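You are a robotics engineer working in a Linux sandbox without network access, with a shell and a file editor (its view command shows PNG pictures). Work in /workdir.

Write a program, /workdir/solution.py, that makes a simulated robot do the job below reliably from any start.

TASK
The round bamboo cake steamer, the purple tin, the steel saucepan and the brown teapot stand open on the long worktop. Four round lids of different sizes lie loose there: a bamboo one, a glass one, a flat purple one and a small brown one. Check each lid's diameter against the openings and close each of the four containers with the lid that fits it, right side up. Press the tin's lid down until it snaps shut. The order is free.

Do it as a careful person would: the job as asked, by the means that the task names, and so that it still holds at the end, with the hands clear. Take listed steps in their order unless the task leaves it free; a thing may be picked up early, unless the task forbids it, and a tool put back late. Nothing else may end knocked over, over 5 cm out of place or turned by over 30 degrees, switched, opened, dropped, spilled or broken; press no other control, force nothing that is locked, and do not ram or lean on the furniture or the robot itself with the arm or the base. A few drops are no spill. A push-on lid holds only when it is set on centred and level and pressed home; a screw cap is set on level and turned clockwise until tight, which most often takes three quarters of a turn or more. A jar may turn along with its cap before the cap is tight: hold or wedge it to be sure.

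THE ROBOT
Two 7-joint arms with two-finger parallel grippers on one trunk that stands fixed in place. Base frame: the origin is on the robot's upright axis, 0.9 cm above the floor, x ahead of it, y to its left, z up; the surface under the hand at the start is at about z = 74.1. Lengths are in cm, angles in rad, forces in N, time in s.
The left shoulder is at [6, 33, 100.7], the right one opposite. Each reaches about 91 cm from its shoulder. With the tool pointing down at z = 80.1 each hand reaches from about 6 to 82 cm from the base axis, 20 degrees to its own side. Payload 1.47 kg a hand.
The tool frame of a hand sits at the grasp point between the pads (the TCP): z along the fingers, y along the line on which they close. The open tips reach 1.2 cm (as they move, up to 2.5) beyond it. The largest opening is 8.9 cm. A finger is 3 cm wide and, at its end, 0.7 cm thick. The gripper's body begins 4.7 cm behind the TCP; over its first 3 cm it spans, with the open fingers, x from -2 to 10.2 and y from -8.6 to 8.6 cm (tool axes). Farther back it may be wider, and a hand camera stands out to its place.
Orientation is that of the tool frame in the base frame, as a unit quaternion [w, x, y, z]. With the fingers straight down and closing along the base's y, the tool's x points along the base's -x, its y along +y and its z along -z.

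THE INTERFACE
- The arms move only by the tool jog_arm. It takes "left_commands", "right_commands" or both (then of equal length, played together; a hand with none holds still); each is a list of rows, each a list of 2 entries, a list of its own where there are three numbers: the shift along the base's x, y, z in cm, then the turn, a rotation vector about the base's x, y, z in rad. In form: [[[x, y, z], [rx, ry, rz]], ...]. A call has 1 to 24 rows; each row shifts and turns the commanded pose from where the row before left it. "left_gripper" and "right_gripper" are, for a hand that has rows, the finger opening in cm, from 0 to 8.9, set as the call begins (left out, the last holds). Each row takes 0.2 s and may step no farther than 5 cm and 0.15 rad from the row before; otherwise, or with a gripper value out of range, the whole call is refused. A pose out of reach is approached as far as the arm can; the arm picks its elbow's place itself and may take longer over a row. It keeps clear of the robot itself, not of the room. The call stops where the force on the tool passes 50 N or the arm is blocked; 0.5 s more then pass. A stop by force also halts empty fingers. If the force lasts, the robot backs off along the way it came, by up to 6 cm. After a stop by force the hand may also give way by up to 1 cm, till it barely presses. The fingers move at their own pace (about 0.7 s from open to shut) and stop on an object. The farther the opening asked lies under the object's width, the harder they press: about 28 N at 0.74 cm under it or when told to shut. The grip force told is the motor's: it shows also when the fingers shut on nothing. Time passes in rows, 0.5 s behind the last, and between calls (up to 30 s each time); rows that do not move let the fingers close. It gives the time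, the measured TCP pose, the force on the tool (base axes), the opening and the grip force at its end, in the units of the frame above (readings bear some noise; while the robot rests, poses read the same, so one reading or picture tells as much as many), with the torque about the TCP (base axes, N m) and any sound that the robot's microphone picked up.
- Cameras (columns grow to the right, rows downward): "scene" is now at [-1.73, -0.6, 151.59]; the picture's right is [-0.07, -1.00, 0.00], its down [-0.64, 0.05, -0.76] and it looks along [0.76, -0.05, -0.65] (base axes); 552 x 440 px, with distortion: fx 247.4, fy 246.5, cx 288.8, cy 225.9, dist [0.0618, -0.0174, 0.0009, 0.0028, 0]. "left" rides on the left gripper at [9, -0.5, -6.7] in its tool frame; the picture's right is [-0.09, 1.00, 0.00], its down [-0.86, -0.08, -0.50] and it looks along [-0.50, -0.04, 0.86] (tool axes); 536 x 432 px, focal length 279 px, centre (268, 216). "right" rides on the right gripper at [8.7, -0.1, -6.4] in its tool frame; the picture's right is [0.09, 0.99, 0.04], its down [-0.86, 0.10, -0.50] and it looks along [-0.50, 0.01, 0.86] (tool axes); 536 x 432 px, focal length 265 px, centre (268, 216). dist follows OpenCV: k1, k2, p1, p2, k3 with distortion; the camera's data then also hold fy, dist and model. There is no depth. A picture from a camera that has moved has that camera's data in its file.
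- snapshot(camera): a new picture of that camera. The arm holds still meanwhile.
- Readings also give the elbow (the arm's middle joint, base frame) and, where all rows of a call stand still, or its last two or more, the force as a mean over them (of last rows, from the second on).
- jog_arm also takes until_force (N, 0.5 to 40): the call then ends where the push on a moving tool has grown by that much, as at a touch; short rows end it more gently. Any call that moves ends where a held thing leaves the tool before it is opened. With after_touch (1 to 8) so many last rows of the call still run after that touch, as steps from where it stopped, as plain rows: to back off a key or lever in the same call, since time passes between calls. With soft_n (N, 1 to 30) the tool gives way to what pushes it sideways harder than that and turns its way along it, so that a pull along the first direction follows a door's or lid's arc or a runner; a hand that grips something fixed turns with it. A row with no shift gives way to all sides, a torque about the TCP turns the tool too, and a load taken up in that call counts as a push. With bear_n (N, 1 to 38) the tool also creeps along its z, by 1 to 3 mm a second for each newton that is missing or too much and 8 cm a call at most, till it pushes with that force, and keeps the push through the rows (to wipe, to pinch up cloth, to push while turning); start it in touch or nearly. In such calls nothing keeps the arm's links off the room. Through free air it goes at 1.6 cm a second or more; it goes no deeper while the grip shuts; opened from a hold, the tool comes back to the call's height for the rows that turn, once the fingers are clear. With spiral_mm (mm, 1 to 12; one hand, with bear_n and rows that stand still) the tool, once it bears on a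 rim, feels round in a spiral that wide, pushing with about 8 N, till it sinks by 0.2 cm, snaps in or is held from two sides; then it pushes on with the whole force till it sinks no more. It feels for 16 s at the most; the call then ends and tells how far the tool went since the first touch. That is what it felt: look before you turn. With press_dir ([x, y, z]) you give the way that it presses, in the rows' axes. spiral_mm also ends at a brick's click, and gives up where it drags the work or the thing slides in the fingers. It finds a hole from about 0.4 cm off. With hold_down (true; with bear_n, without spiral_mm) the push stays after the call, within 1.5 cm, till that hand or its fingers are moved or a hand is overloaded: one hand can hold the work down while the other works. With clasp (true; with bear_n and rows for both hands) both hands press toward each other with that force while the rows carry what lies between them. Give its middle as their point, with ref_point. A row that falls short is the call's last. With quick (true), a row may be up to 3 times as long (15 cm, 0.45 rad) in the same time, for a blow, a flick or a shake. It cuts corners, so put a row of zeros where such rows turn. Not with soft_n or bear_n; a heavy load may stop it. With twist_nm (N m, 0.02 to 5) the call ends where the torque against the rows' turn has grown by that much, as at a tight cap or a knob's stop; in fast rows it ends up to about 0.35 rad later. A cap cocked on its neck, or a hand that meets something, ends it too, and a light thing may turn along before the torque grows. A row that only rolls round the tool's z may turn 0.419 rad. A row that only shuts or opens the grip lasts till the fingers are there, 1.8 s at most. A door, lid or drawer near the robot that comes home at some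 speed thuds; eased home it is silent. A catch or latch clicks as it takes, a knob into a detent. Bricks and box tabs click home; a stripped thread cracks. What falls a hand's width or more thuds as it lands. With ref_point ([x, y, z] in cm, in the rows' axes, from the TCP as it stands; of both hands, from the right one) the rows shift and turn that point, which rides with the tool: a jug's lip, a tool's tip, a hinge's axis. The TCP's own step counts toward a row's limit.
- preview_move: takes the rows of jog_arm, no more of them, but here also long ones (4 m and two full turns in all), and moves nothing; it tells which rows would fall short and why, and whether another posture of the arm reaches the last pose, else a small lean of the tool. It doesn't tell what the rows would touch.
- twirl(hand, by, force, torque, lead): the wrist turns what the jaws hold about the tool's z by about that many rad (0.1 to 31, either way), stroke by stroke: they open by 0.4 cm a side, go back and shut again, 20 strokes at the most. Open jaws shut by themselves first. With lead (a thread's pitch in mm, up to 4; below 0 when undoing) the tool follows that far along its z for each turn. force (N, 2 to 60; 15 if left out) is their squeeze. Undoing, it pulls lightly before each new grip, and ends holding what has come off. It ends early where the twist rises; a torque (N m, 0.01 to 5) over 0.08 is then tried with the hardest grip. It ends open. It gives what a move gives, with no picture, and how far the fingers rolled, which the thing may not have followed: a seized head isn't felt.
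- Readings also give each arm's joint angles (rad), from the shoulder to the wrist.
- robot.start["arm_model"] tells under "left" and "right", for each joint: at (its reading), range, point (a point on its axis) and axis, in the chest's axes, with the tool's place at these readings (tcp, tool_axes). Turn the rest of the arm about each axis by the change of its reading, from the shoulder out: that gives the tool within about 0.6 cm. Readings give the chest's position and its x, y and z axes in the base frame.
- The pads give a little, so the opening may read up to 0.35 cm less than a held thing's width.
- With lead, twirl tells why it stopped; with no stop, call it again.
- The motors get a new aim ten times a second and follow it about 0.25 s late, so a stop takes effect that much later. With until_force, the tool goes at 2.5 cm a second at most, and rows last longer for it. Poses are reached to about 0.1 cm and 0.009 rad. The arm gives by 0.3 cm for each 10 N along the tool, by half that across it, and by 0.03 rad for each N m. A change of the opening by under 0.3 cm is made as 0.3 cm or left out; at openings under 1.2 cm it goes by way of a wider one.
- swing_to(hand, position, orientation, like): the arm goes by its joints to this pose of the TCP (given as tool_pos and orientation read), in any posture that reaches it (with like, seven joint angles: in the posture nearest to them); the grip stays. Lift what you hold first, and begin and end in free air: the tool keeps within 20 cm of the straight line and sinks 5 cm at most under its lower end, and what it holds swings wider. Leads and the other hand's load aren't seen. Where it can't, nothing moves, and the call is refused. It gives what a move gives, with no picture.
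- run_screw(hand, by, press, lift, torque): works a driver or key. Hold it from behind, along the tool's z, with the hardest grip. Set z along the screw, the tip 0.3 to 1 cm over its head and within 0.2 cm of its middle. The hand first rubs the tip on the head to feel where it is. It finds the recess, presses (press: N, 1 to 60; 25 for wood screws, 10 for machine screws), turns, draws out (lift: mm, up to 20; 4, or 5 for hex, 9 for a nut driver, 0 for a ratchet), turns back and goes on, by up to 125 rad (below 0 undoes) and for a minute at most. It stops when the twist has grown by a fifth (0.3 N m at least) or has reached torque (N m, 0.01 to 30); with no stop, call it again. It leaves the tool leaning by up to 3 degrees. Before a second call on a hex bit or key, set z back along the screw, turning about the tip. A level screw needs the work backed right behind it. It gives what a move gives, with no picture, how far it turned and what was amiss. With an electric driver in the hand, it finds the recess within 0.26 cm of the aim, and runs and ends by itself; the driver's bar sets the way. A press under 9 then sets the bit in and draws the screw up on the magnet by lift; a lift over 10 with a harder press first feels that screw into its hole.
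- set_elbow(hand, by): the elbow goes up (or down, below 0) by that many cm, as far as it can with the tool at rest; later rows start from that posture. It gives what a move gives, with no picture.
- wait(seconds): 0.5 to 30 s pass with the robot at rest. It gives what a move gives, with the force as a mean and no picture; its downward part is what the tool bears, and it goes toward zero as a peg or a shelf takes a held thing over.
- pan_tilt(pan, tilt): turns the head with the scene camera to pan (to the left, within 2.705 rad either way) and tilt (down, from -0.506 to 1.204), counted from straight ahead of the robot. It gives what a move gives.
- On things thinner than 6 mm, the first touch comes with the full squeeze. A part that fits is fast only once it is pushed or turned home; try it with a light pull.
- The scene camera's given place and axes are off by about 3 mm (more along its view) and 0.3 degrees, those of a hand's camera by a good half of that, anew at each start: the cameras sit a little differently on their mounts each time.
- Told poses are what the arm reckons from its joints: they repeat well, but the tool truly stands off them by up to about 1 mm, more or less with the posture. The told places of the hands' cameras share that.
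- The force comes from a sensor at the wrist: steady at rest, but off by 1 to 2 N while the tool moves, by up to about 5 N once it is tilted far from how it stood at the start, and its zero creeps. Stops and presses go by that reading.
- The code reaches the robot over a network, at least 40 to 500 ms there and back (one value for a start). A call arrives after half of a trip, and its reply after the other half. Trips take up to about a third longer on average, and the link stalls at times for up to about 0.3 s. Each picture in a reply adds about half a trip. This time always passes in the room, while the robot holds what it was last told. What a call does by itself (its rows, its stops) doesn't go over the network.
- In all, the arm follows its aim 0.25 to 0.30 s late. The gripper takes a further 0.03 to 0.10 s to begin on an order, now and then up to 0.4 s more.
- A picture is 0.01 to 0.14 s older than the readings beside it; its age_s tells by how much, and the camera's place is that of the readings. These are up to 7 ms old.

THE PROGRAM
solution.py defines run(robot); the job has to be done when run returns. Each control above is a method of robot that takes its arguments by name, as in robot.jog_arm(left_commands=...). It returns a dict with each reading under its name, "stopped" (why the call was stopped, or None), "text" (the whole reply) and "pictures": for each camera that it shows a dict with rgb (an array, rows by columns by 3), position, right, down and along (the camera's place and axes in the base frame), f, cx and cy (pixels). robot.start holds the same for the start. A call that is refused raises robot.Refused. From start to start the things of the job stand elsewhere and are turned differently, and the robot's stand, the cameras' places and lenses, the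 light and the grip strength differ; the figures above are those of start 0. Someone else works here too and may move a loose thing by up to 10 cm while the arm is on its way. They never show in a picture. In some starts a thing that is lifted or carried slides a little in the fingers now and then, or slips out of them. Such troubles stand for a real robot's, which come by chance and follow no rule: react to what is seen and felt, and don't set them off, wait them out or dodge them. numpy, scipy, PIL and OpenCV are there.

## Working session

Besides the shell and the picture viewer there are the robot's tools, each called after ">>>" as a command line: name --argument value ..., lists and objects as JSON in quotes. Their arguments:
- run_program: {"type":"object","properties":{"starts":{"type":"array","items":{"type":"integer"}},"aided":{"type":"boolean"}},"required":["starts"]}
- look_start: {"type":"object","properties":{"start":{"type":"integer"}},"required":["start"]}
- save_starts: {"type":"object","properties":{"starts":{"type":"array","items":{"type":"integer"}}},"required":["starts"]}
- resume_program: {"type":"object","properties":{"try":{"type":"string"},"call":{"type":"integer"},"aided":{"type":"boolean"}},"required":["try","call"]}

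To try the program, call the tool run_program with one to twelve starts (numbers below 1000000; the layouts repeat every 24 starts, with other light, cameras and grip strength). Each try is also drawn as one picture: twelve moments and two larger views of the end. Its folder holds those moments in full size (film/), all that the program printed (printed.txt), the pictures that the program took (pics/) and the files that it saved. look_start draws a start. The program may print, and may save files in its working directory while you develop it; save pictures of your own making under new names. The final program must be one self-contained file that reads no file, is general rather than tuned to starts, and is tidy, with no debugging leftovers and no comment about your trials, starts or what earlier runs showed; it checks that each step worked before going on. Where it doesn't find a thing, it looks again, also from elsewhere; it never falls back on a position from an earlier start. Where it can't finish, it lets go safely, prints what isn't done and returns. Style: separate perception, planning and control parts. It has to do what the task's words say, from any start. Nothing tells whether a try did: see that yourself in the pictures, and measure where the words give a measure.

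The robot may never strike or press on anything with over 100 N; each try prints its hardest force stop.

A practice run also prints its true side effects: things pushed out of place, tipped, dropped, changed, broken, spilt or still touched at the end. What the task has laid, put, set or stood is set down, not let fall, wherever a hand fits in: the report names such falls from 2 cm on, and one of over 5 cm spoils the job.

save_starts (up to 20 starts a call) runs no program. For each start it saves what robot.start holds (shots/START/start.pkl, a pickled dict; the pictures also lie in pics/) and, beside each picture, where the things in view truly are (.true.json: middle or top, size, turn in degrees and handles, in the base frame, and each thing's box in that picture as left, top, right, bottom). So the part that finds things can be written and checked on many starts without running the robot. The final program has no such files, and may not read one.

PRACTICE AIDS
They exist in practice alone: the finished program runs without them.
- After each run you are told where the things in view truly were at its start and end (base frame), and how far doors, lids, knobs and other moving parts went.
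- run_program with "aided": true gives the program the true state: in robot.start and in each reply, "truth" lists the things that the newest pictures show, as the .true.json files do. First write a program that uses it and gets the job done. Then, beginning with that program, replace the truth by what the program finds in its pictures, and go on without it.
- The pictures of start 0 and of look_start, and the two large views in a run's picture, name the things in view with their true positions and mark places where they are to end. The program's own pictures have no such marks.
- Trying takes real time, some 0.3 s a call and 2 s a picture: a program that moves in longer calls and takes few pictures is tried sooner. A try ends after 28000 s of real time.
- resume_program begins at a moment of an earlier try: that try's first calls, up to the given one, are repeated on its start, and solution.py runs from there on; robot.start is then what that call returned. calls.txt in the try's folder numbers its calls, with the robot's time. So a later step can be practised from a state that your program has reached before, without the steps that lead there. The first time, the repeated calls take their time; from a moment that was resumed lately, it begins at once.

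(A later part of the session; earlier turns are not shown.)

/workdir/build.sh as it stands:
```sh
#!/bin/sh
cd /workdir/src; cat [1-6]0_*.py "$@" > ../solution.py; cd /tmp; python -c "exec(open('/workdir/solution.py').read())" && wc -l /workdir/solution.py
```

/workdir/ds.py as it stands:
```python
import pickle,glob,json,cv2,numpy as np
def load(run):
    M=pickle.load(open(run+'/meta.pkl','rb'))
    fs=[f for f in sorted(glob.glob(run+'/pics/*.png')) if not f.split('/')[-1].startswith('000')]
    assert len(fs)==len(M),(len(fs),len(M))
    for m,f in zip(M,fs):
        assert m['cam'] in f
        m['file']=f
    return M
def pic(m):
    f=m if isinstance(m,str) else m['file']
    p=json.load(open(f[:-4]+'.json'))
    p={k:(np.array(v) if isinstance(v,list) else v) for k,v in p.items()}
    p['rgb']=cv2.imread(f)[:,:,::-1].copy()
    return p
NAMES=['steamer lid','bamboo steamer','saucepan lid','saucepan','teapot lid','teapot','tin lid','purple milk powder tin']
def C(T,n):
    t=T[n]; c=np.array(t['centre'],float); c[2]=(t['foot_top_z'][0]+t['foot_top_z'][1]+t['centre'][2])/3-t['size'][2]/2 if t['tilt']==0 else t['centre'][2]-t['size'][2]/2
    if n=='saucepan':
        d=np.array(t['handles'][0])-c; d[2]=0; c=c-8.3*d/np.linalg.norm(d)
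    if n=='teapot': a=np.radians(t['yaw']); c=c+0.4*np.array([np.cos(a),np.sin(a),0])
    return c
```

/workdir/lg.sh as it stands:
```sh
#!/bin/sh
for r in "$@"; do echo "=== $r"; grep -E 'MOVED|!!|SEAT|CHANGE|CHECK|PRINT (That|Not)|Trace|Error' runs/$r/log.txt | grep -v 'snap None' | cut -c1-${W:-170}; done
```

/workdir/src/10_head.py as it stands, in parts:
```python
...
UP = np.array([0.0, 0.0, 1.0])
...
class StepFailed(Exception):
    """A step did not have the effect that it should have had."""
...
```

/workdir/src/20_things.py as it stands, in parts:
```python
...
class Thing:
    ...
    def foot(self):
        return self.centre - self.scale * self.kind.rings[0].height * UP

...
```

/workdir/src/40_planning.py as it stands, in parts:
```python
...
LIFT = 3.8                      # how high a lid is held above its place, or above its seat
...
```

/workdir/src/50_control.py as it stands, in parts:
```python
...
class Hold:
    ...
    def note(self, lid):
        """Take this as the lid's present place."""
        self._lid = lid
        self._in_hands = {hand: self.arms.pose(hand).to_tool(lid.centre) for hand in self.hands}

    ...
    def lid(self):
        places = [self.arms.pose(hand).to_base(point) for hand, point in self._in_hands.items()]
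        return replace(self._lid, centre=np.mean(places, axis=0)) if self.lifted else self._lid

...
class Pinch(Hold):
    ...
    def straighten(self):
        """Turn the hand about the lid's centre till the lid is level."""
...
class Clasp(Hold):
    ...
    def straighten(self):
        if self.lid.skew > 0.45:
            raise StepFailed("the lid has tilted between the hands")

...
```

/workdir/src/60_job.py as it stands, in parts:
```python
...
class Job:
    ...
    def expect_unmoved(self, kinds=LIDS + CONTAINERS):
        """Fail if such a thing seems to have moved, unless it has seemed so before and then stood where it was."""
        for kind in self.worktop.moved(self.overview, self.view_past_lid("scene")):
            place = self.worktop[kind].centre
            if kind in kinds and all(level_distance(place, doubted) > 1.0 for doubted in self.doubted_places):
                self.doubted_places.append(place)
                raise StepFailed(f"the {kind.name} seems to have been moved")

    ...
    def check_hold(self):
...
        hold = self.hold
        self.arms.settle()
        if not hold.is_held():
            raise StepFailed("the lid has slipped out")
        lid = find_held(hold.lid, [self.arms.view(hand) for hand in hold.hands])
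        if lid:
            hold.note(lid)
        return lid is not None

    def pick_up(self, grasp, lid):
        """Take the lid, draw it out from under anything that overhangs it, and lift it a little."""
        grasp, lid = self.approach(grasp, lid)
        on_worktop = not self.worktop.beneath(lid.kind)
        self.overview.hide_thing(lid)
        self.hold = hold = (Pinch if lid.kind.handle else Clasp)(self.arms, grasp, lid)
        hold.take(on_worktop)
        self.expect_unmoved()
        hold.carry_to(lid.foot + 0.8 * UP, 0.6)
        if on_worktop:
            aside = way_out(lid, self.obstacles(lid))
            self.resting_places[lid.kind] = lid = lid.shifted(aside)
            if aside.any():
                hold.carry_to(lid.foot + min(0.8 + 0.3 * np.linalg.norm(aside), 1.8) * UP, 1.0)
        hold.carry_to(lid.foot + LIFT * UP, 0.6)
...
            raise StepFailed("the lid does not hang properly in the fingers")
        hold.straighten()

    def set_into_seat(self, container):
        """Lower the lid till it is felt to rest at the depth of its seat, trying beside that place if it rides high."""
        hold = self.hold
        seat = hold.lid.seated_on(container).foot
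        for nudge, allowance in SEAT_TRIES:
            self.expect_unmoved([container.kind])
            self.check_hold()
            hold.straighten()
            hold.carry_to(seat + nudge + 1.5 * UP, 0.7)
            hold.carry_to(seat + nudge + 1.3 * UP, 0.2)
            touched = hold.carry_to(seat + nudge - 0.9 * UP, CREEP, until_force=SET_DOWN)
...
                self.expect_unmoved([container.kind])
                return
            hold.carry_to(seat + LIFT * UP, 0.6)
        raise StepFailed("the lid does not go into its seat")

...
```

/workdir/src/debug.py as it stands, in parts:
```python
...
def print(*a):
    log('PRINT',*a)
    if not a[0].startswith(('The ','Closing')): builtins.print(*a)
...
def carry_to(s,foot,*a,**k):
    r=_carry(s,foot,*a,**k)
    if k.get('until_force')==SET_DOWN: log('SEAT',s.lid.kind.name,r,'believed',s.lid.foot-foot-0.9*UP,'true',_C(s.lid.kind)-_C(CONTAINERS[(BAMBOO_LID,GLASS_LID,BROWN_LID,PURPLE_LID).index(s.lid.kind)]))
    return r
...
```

```bash
cd /workdir && grep -n -A12 'def check_hold' src/60_job.py && python - <<'EOF'
p='src/60_job.py'; s=open(p).read()
def rep(a,b):
    global s
    assert s.count(a)==1,(a,s.count(a)); s=s.replace(a,b)
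rep('''"""Feel and look how the lid sits in the hands, and level it. Tell whether it showed."""''','''"""Feel and look how the lid sits in the hands. Tell whether it showed."""''')
rep('''            hold.note(lid)
            hold.straighten()
''','''            hold.note(lid)
''')
rep('''        if not self.check_hold():
            raise StepFailed("the lid does not hang properly in the fingers")
''','''        if not self.check_hold() or hold.lid.foot[2] < lid.foot[2] + LIFT - 0.7:
            raise StepFailed("the lid does not hang properly in the fingers")
        hold.straighten()
''')
rep('''            self.check_hold()
            hold.carry_to(seat + nudge + 1.5 * UP, 0.7)''','''            self.check_hold()
            hold.straighten()
            hold.carry_to(seat + nudge + 1.5 * UP, 0.7)''')
rep('''            if touched and hold.lid.foot[2] < seat[2] + allowance:
''','''            if hold.lid.foot[2] > seat[2] + allowance:
                self.check_hold()       # it may only have slid down in the fingers
            if touched and hold.lid.foot[2] + hold.lid.skew < seat[2] + allowance:
''')
rep('''        self.check_hold()
        self.expect_unmoved()
''','''        self.check_hold()
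        self.hold.straighten()
        self.expect_unmoved()
''')
open(p,'w').write(s)
EOF
./build.sh debug.py
```

```text
103:    def check_hold(self):
104-        """Feel and look how the lid sits in the hands, and level it. Tell whether it showed."""
105-        hold = self.hold
106-        self.arms.settle()
107-        if not hold.is_held():
108-            raise StepFailed("the lid has slipped out")
109-        lid = find_held(hold.lid, [self.arms.view(hand) for hand in hold.hands])
110-        if lid:
111-            hold.note(lid)
112-            hold.straighten()
113-        return lid is not None
114-
115-    def pick_up(self, grasp, lid):
1573 /workdir/solution.py
```

>>> run_program --starts '[21,31,32,33,34,35]' --aided true

```text
start 21: the program ran to its end; ended at 489 s after 313 calls; force stops 0; side effects: none; picture: runs/024_start21/film.png
truly, at the start (base frame, cm): steamer lid middle [54.7, 25.5, 78.0], turned 70.0 degrees; bamboo steamer middle [77.9, 5.7, 79.0], turned -94.0 degrees; purple milk powder tin middle [75.8, -13.7, 83.8], turned 172.0 degrees; teapot lid middle [63.6, -10.5, 77.4], turned -96.0 degrees; teapot middle [48.0, -43.0, 81.4], turned -179.0 degrees; saucepan lid middle [51.1, -23.2, 78.3], turned -96.0 degrees; saucepan middle [84.8, -36.3, 80.3], turned -17.0 degrees; tin lid middle [51.5, -1.1, 76.0], turned -96.0 degrees
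truly, at the end (base frame, cm): steamer lid middle [78.0, 5.9, 84.3], turned -21.0 degrees; bamboo steamer middle [78.0, 5.9, 79.0], turned -94.0 degrees; purple milk powder tin middle [75.8, -13.7, 83.8], turned 172.0 degrees; teapot lid middle [47.8, -43.0, 88.3], turned -149.0 degrees; teapot middle [48.0, -43.0, 81.4], turned -179.0 degrees; saucepan lid middle [76.7, -33.9, 86.9], turned -111.0 degrees; saucepan middle [84.8, -36.3, 80.3], turned -17.0 degrees; tin lid middle [75.8, -13.7, 91.9], turned -98.0 degrees; measuring jug middle [53.5, -68.0, 82.7], turned -58.0 degrees
truly, parts that move: spray bottle trigger turns from 0 (shut) to 20 (open) degrees: -0 at the start, -0 to -0 on the way, -0 at the end; top drawer slides from 0 (shut) to 380 (open) mm: 0 at the start, 0 to 0 on the way, 0 at the end; dish soap pump slides from 0 (shut) to 13 (open) mm: -0 at the start, -0 to -0 on the way, -0 at the end; right sink cupboard door turns from 0 (shut) to 88 (open) degrees: 0 at the start, 0 to 0 on the way, 0 at the end; dial turns from 0 (shut) to 355 (open) degrees: 0 at the start, 0 to 0 on the way, 0 at the end; rice cooker heat dial turns from 210 (shut) to 0 (open) degrees: 210 at the start, 210 to 210 on the way, 210 at the end; middle drawer slides from 0 (shut) to 380 (open) mm: 0 at the start, 0 to 0 on the way, 0 at the end; food cupboard door turns from 0 (shut) to 88 (open) degrees: 0 at the start, 0 to 0 on the way, 0 at the end
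That did not work: stopped in row 14 (left hand): the held thing left the tool; the commanded pose is now the measured one.
All four containers are closed.

start 31: the program ran to its end; ended at 359 s after 245 calls; force stops 0; side effects: none; picture: runs/024_start31/film.png
truly, at the start (base frame, cm): steamer lid middle [43.7, 36.7, 78.0], turned 12.0 degrees; bamboo steamer middle [71.2, 19.4, 79.0], turned -102.0 degrees; purple milk powder tin middle [73.1, -1.1, 83.9], turned -89.0 degrees; teapot lid middle [58.1, 0.5, 77.5], turned -89.0 degrees; teapot middle [47.3, -34.6, 81.4], turned -76.0 degrees; saucepan lid middle [47.4, -13.7, 78.4], turned -89.0 degrees; saucepan middle [79.3, -22.3, 80.3], turned -2.0 degrees; tin lid middle [44.9, 8.2, 76.1], turned -89.0 degrees
truly, at the end (base frame, cm): steamer lid middle [71.3, 19.2, 84.4], turned -12.0 degrees; bamboo steamer middle [71.2, 19.4, 79.0], turned -102.0 degrees; purple milk powder tin middle [73.2, -1.2, 83.9], turned -89.0 degrees; teapot lid middle [47.6, -35.0, 88.4], turned -134.0 degrees; teapot middle [47.3, -34.6, 81.4], turned -76.0 degrees; saucepan lid middle [70.8, -22.1, 87.1], turned -104.0 degrees; saucepan middle [79.3, -22.3, 80.3], turned -2.0 degrees; measuring jug middle [54.6, -57.9, 82.7], turned -130.0 degrees; spray bottle middle [72.2, 51.6, 88.9], turned -142.0 degrees; blunt wok scraper middle [72.4, 35.6, 76.4], turned -8.0 degrees
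truly, parts that move: dish soap pump slides from 0 (shut) to 13 (open) mm: -0 at the start, -0 to -0 on the way, -0 at the end; top drawer slides from 0 (shut) to 380 (open) mm: 0 at the start, 0 to 0 on the way, 0 at the end; right sink cupboard door turns from 0 (shut) to 88 (open) degrees: 0 at the start, 0 to 0 on the way, 0 at the end; rice cooker heat dial turns from 210 (shut) to 0 (open) degrees: 210 at the start, 210 to 210 on the way, 210 at the end; dial turns from 0 (shut) to 355 (open) degrees: 0 at the start, 0 to 0 on the way, 0 at the end; middle drawer slides from 0 (shut) to 380 (open) mm: 0 at the start, 0 to 0 on the way, 0 at the end; food cupboard door turns from 0 (shut) to 88 (open) degrees: 0 at the start, 0 to 0 on the way, 0 at the end
All four containers are closed.

start 32: the program ran to its end; ended at 372 s after 262 calls; force stops 0; side effects: none; picture: runs/024_start32/film.png
truly, at the start (base frame, cm): steamer lid middle [52.1, 42.9, 76.8], turned 7.0 degrees; bamboo steamer middle [76.7, 26.0, 77.8], turned 17.0 degrees; purple milk powder tin middle [80.6, 6.3, 82.6], turned -88.0 degrees; teapot lid middle [65.5, 7.7, 76.2], turned -88.0 degrees; teapot middle [55.6, -25.4, 80.2], turned -103.0 degrees; saucepan lid middle [55.1, -6.7, 77.2], turned -88.0 degrees; saucepan middle [87.6, -14.1, 79.1], turned -7.0 degrees; tin lid middle [52.2, 15.2, 74.8], turned -88.0 degrees
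truly, at the end (base frame, cm): steamer lid middle [76.8, 26.0, 83.1], turned -6.0 degrees; bamboo steamer middle [76.7, 26.0, 77.8], turned 17.0 degrees; purple milk powder tin middle [80.6, 6.3, 82.6], turned -88.0 degrees; teapot lid middle [55.6, -25.7, 87.1], turned -126.0 degrees; teapot middle [55.6, -25.4, 80.2], turned -103.0 degrees; saucepan lid middle [79.2, -13.0, 85.8], turned -69.0 degrees; saucepan middle [87.6, -14.1, 79.1], turned -7.0 degrees; measuring jug middle [57.9, -46.3, 81.5], turned -139.0 degrees
truly, parts that move: spray bottle trigger turns from 0 (shut) to 20 (open) degrees: -0 at the start, -0 to -0 on the way, -0 at the end; dish soap pump slides from 0 (shut) to 13 (open) mm: -0 at the start, -0 to -0 on the way, -0 at the end; top drawer slides from 0 (shut) to 380 (open) mm: 0 at the start, 0 to 0 on the way, 0 at the end; right sink cupboard door turns from 0 (shut) to 88 (open) degrees: 0 at the start, 0 to 0 on the way, 0 at the end; middle drawer slides from 0 (shut) to 380 (open) mm: 0 at the start, 0 to 0 on the way, 0 at the end; rice cooker heat dial turns from 210 (shut) to 0 (open) degrees: 210 at the start, 210 to 210 on the way, 210 at the end; dial turns from 0 (shut) to 355 (open) degrees: 0 at the start, 0 to 0 on the way, 0 at the end; food cupboard door turns from 0 (shut) to 88 (open) degrees: 0 at the start, 0 to 0 on the way, 0 at the end
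That did not work: the bamboo lid seems to have been moved.
All four containers are closed.

start 33: the program ran to its end; ended at 336 s after 259 calls; force stops 0; side effects: none; picture: runs/024_start33/film.png
truly, at the start (base frame, cm): steamer lid middle [47.0, 37.8, 78.4], turned 76.0 degrees; bamboo steamer middle [74.9, 21.6, 79.4], turned -74.0 degrees; purple milk powder tin middle [78.5, 3.1, 84.2], turned -173.0 degrees; teapot lid middle [64.0, 1.5, 77.8], turned -85.0 degrees; teapot middle [56.5, -32.9, 81.8], turned -66.0 degrees; saucepan lid middle [54.3, -13.4, 78.7], turned -85.0 degrees; saucepan middle [87.2, -20.9, 80.7], turned -3.0 degrees; tin lid middle [50.4, 8.4, 76.4], turned -85.0 degrees
truly, at the end (base frame, cm): steamer lid middle [75.0, 21.6, 84.7], turned -9.0 degrees; bamboo steamer middle [74.9, 21.6, 79.4], turned -74.0 degrees; purple milk powder tin middle [78.4, 3.1, 84.2], turned -173.0 degrees; teapot lid middle [56.7, -33.2, 88.7], turned -147.0 degrees; teapot middle [56.5, -32.9, 81.8], turned -66.0 degrees; saucepan lid middle [78.8, -20.5, 87.3], turned -112.0 degrees; saucepan middle [87.2, -20.9, 80.7], turned -3.0 degrees; measuring jug middle [64.2, -55.4, 83.1], turned -93.0 degrees
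truly, parts that move: spray bottle trigger turns from 0 (shut) to 20 (open) degrees: -0 at the start, -0 to -0 on the way, -0 at the end; dish soap pump slides from 0 (shut) to 13 (open) mm: -0 at the start, -0 to -0 on the way, -0 at the end; top drawer slides from 0 (shut) to 380 (open) mm: 0 at the start, 0 to 0 on the way, 0 at the end; right sink cupboard door turns from 0 (shut) to 88 (open) degrees: 0 at the start, 0 to 0 on the way, 0 at the end; middle drawer slides from 0 (shut) to 380 (open) mm: 0 at the start, 0 to 0 on the way, 0 at the end; rice cooker heat dial turns from 210 (shut) to 0 (open) degrees: 210 at the start, 210 to 210 on the way, 210 at the end; dial turns from 0 (shut) to 355 (open) degrees: 0 at the start, 0 to 0 on the way, 0 at the end; food cupboard door turns from 0 (shut) to 88 (open) degrees: 0 at the start, 0 to 0 on the way, 0 at the end
That did not work: the bamboo lid seems to have been moved.
All four containers are closed.

start 34: the program ran to its end; ended at 323 s after 241 calls; force stops 0; side effects: none; picture: runs/024_start34/film.png
truly, at the start (base frame, cm): steamer lid middle [54.2, 35.5, 76.6], turned 123.0 degrees; bamboo steamer middle [79.5, 14.1, 77.6], turned -83.0 degrees; purple milk powder tin middle [78.2, -4.2, 82.5], turned -17.0 degrees; teapot lid middle [64.7, -3.8, 76.1], turned -94.0 degrees; teapot middle [46.2, -44.3, 80.0], turned -95.0 degrees; saucepan lid middle [52.8, -17.0, 77.0], turned -94.0 degrees; saucepan middle [85.4, -27.2, 78.9], turned -13.0 degrees; tin lid middle [52.2, 5.0, 74.7], turned -94.0 degrees
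truly, at the end (base frame, cm): steamer lid middle [79.6, 14.3, 83.0], turned 166.0 degrees; bamboo steamer middle [79.5, 14.1, 77.6], turned -83.0 degrees; purple milk powder tin middle [78.2, -4.2, 82.5], turned -17.0 degrees; teapot lid middle [46.4, -44.6, 87.0], turned -165.0 degrees; teapot middle [46.3, -44.3, 80.0], turned -96.0 degrees; saucepan lid middle [77.2, -25.3, 85.6], turned -107.0 degrees; saucepan middle [85.4, -27.2, 78.9], turned -13.0 degrees; spray bottle trigger middle [82.1, 46.7, 96.6], turned to -0.0 degrees (shut 0.0, open 20.0); measuring jug middle [63.3, -58.9, 81.3], turned -82.0 degrees
truly, parts that move: spray bottle trigger turns from 0 (shut) to 20 (open) degrees: -0 at the start, -0 to -0 on the way, -0 at the end; top drawer slides from 0 (shut) to 380 (open) mm: 0 at the start, 0 to 0 on the way, 0 at the end; right sink cupboard door turns from 0 (shut) to 88 (open) degrees: 0 at the start, 0 to 0 on the way, 0 at the end; rice cooker heat dial turns from 210 (shut) to 0 (open) degrees: 210 at the start, 210 to 210 on the way, 210 at the end; dial turns from 0 (shut) to 355 (open) degrees: 0 at the start, 0 to 0 on the way, 0 at the end; middle drawer slides from 0 (shut) to 380 (open) mm: 0 at the start, 0 to 0 on the way, 0 at the end; food cupboard door turns from 0 (shut) to 88 (open) degrees: 0 at the start, 0 to 0 on the way, 0 at the end
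All four containers are closed.

start 35: the program ran to its end; ended at 327 s after 260 calls; force stops 0; side effects: none; picture: runs/024_start35/film.png
truly, at the start (base frame, cm): steamer lid middle [53.7, 34.4, 77.9], turned 130.0 degrees; bamboo steamer middle [78.0, 15.2, 78.9], turned -104.0 degrees; purple milk powder tin middle [81.2, -2.2, 83.7], turned 174.0 degrees; teapot lid middle [66.7, -0.7, 77.3], turned -179.0 degrees; teapot middle [53.3, -36.8, 81.3], turned -111.0 degrees; saucepan lid middle [52.3, -15.9, 78.2], turned -94.0 degrees; saucepan middle [85.7, -25.9, 80.2], turned -7.0 degrees; tin lid middle [51.8, 6.2, 75.9], turned -94.0 degrees
truly, at the end (base frame, cm): steamer lid middle [78.1, 15.2, 84.2], turned 166.0 degrees; bamboo steamer middle [78.0, 15.2, 78.9], turned -104.0 degrees; purple milk powder tin middle [81.2, -2.2, 83.7], turned 174.0 degrees; teapot lid middle [53.4, -37.2, 88.2], turned 133.0 degrees; teapot middle [53.3, -36.8, 81.3], turned -111.0 degrees; saucepan lid middle [77.4, -24.8, 86.9], turned -107.0 degrees; saucepan middle [85.7, -25.9, 80.2], turned -7.0 degrees; spray bottle trigger middle [74.6, 49.9, 97.8], turned to -0.0 degrees (shut 0.0, open 20.0); measuring jug middle [55.7, -60.0, 82.6], turned -123.0 degrees
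truly, parts that move: spray bottle trigger turns from 0 (shut) to 20 (open) degrees: -0 at the start, -0 to -0 on the way, -0 at the end; dish soap pump slides from 0 (shut) to 13 (open) mm: -0 at the start, -0 to -0 on the way, -0 at the end; top drawer slides from 0 (shut) to 380 (open) mm: 0 at the start, 0 to 0 on the way, 0 at the end; right sink cupboard door turns from 0 (shut) to 88 (open) degrees: 0 at the start, 0 to 0 on the way, 0 at the end; middle drawer slides from 0 (shut) to 380 (open) mm: 0 at the start, 0 to 0 on the way, 0 at the end; rice cooker heat dial turns from 210 (shut) to 0 (open) degrees: 210 at the start, 210 to 210 on the way, 210 at the end; dial turns from 0 (shut) to 355 (open) degrees: 0 at the start, 0 to 0 on the way, 0 at the end; food cupboard door turns from 0 (shut) to 88 (open) degrees: 0 at the start, 0 to 0 on the way, 0 at the end
That did not work: the bamboo lid seems to have been moved.
All four containers are closed.
```

```bash
cd /workdir && W=150 ./lg.sh 024_start{21,31} ; awk '$1>110 && $1<165' runs/024_start31/log.txt | grep -E 'glass|saucepan|set_into|let_go' | grep -v 'look_at<approach' | sed -E 's/ q \[[^]]*\] e \[[^]]*\]//; s/ +/ /g' | cut -c1-170; python - <<'EOF'
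import pickle,glob,numpy as np
# true tilt and offset of every lid at its last sighting
P={'steamer lid':'bamboo steamer','saucepan lid':'saucepan','teapot lid':'teapot','tin lid':'purple milk powder tin'}
import ds
for n,c in P.items():
    o=[]
    for r in sorted(glob.glob('runs/02[1-4]_*')):
        T=pickle.load(open(r+'/meta.pkl','rb'))[-1]['truth']
        o.append((T[n]['tilt'],round(float(np.linalg.norm((ds.C(T,n)-ds.C(T,c))[:2])),2)))
    print(n,'tilts',[t for t,_ in o if t],'max off',max(d for _,d in o),len(o))
EOF
```

```text
=== 024_start21
  75.8 !! jog_arm None stopped in row 14 (left hand): the held thing left the tool; the commanded pose is now the measured one [] 
  75.8 PRINT That did not work: stopped in row 14 (left hand): the held thing left the tool; the commanded pose is now the measured one.
  83.1 MOVED steamer lid [60.6, 20.6, 88.3] [77.2, 6.3, 84.9] tilt 4 yaw 50.0 -18.0 survey<do
 142.9 MOVED steamer lid [77.3, 6.5, 88.7] [54.7, 25.1, 78.0] tilt 0 yaw -18.0 -9.0 survey<do
 206.3 SEAT bamboo lid True believed [ 0.06 -0.   -0.04] true [0.   0.   9.83]
 214.1 CHECK bamboo lid True lean 0.2 dz -0.03 true [0.   0.   6.33] 0
 279.1 SEAT glass lid True believed [ 0.03 -0.03  0.05] true [-0.09 -0.06 12.35]
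 287.0 CHECK glass lid True lean 0.3 dz 0.04 true [-0.09 -0.06  8.58] 0
 352.6 SEAT brown lid True believed [ 0.04 -0.04  0.05] true [ 0.2   0.01 14.68]
 360.1 CHECK brown lid True lean 1.1 dz 0.12 true [ 0.2   0.01 10.88] 0
 436.3   CHANGE tin #122 0.26 off 0.3
 446.3 SEAT purple lid True believed [ 0.07  0.01 -0.07] true [ 0.    0.   19.93]
 462.4 CHECK purple lid True lean 0.6 dz -0.21 true [ 0.   0.  16.1] 0
=== 024_start31
  82.3 SEAT bamboo lid True believed [-0.01 -0.06 -0.08] true [ 0.1  -0.1  10.27]
  89.7 CHECK bamboo lid True lean 0.4 dz -0.10 true [ 0.1  -0.2   6.33] 0
 151.5 SEAT glass lid True believed [-0.01 -0.05  0.04] true [-0.12  0.15 12.42]
 158.9 CHECK glass lid True lean 0.6 dz 0.08 true [-0.12  0.05  8.68] 0
 221.8 SEAT brown lid True believed [ 0.01 -0.08 -0.29] true [ 0.2   0.19 14.85]
 228.9 CHECK brown lid True lean 0.6 dz -0.22 true [ 0.2  -0.01 10.95] 0
 313.2 SEAT purple lid True believed [ 0.06  0.02 -0.03] true [ 0.1 -0.2 19.8]
 326.9 CHECK purple lid True lean 0.3 dz -0.16 true [ 0.  0. 16.] 0
 132.1 find glass lid r #39 check_hold<pick_up d [ 0.17 0.11 -0. ] err [-0.09 -0.13 -0.25] s 1.001 sup 0.77 cov 0.77 lean 0.4 tt 0 0.0s
 132.1 find glass lid r #39 check_hold<pick_up d [0.16 0.12 0.01] err [-0.11 -0.12 -0.24] s 1.001 sup 0.74 cov 0.77 lean 0.0 tt 0 0.0s
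 137.8 find glass lid r #40 check_hold<put_on d [ 0.03 -0.04 -0.04] err [-0.12 -0.11 -0.32] s 1.001 sup 0.83 cov 0.78 lean 0.1 tt 1 0.0s
 137.8 find glass lid r #40 check_hold<put_on d [ 0.03 -0.03 -0.04] err [-0.12 -0.1 -0.32] s 1.001 sup 0.83 cov 0.78 lean 0.0 tt 1 0.0s
 143.7 find glass lid r #43 check_hold<set_into_seat d [ 0.03 0.04 -0.04] err [-0.04 -0.01 -0.25] s 1.001 sup 0.81 cov 0.78 lean 0.3 tt 1 0.0s
 143.7 find glass lid r #43 check_hold<set_into_seat d [ 0.02 0.03 -0.03] err [-0.06 -0.02 -0.24] s 1.001 sup 0.82 cov 0.78 lean 0.0 tt 1 0.0s
 145.9 . jog_a r [ 70.53 -22.11 91.57] ytr [ 9.9 15.1 -0.4] F [-0.6 0.6 -2.6] w 4.05 set_into_seat
 147.3 . jog_a r [ 70.43 -22.12 91.38] ytr [ 9.9 15.1 -0.4] F [-0.3 0.4 -2.8] w 4.05 set_into_seat
 151.5 . jog_a r [ 70.54 -22.13 90.11] ytr [ 9.9 14.7 -0.2] F [ 0. 0.2 -0.8] w 4.05 TOUCH set_into_seat
 151.5 SEAT glass lid True believed [-0.01 -0.05 0.04] true [-0.12 0.15 12.42]
 153.6 . jog_a r [ 70.46 -22.14 90.12] ytr [ 9.9 14.7 -0.2] F [0. 0.6 0. ] w 5.97 let_go<let_go
 158.9 find glass lid rr #46 is_seated<is_seated d [-0.02 0.04 0.08] err [-0.06 0. -0.23] s 1.000 sup 0.88 cov 1.00 lean 0.6 tt 0 0.0s
 158.9 CHECK glass lid True lean 0.6 dz 0.08 true [-0.12 0.05 8.68] 0
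 158.9 PRINT The saucepan (17.9 cm) is closed with the glass lid (17.9 cm).
 161.4 find glass lid lrs #49 survey<do d [-0.07 0.07 0.01] err [-0.14 0.08 -0.22] s 1.000 sup 0.76 cov 1.00 lean 0.5 tt 0 0.1s
steamer lid tilts [] max off 0.32 30
saucepan lid tilts [] max off 0.25 30
teapot lid tilts [] max off 0.39 30
tin lid tilts [] max off 0.1 30
```

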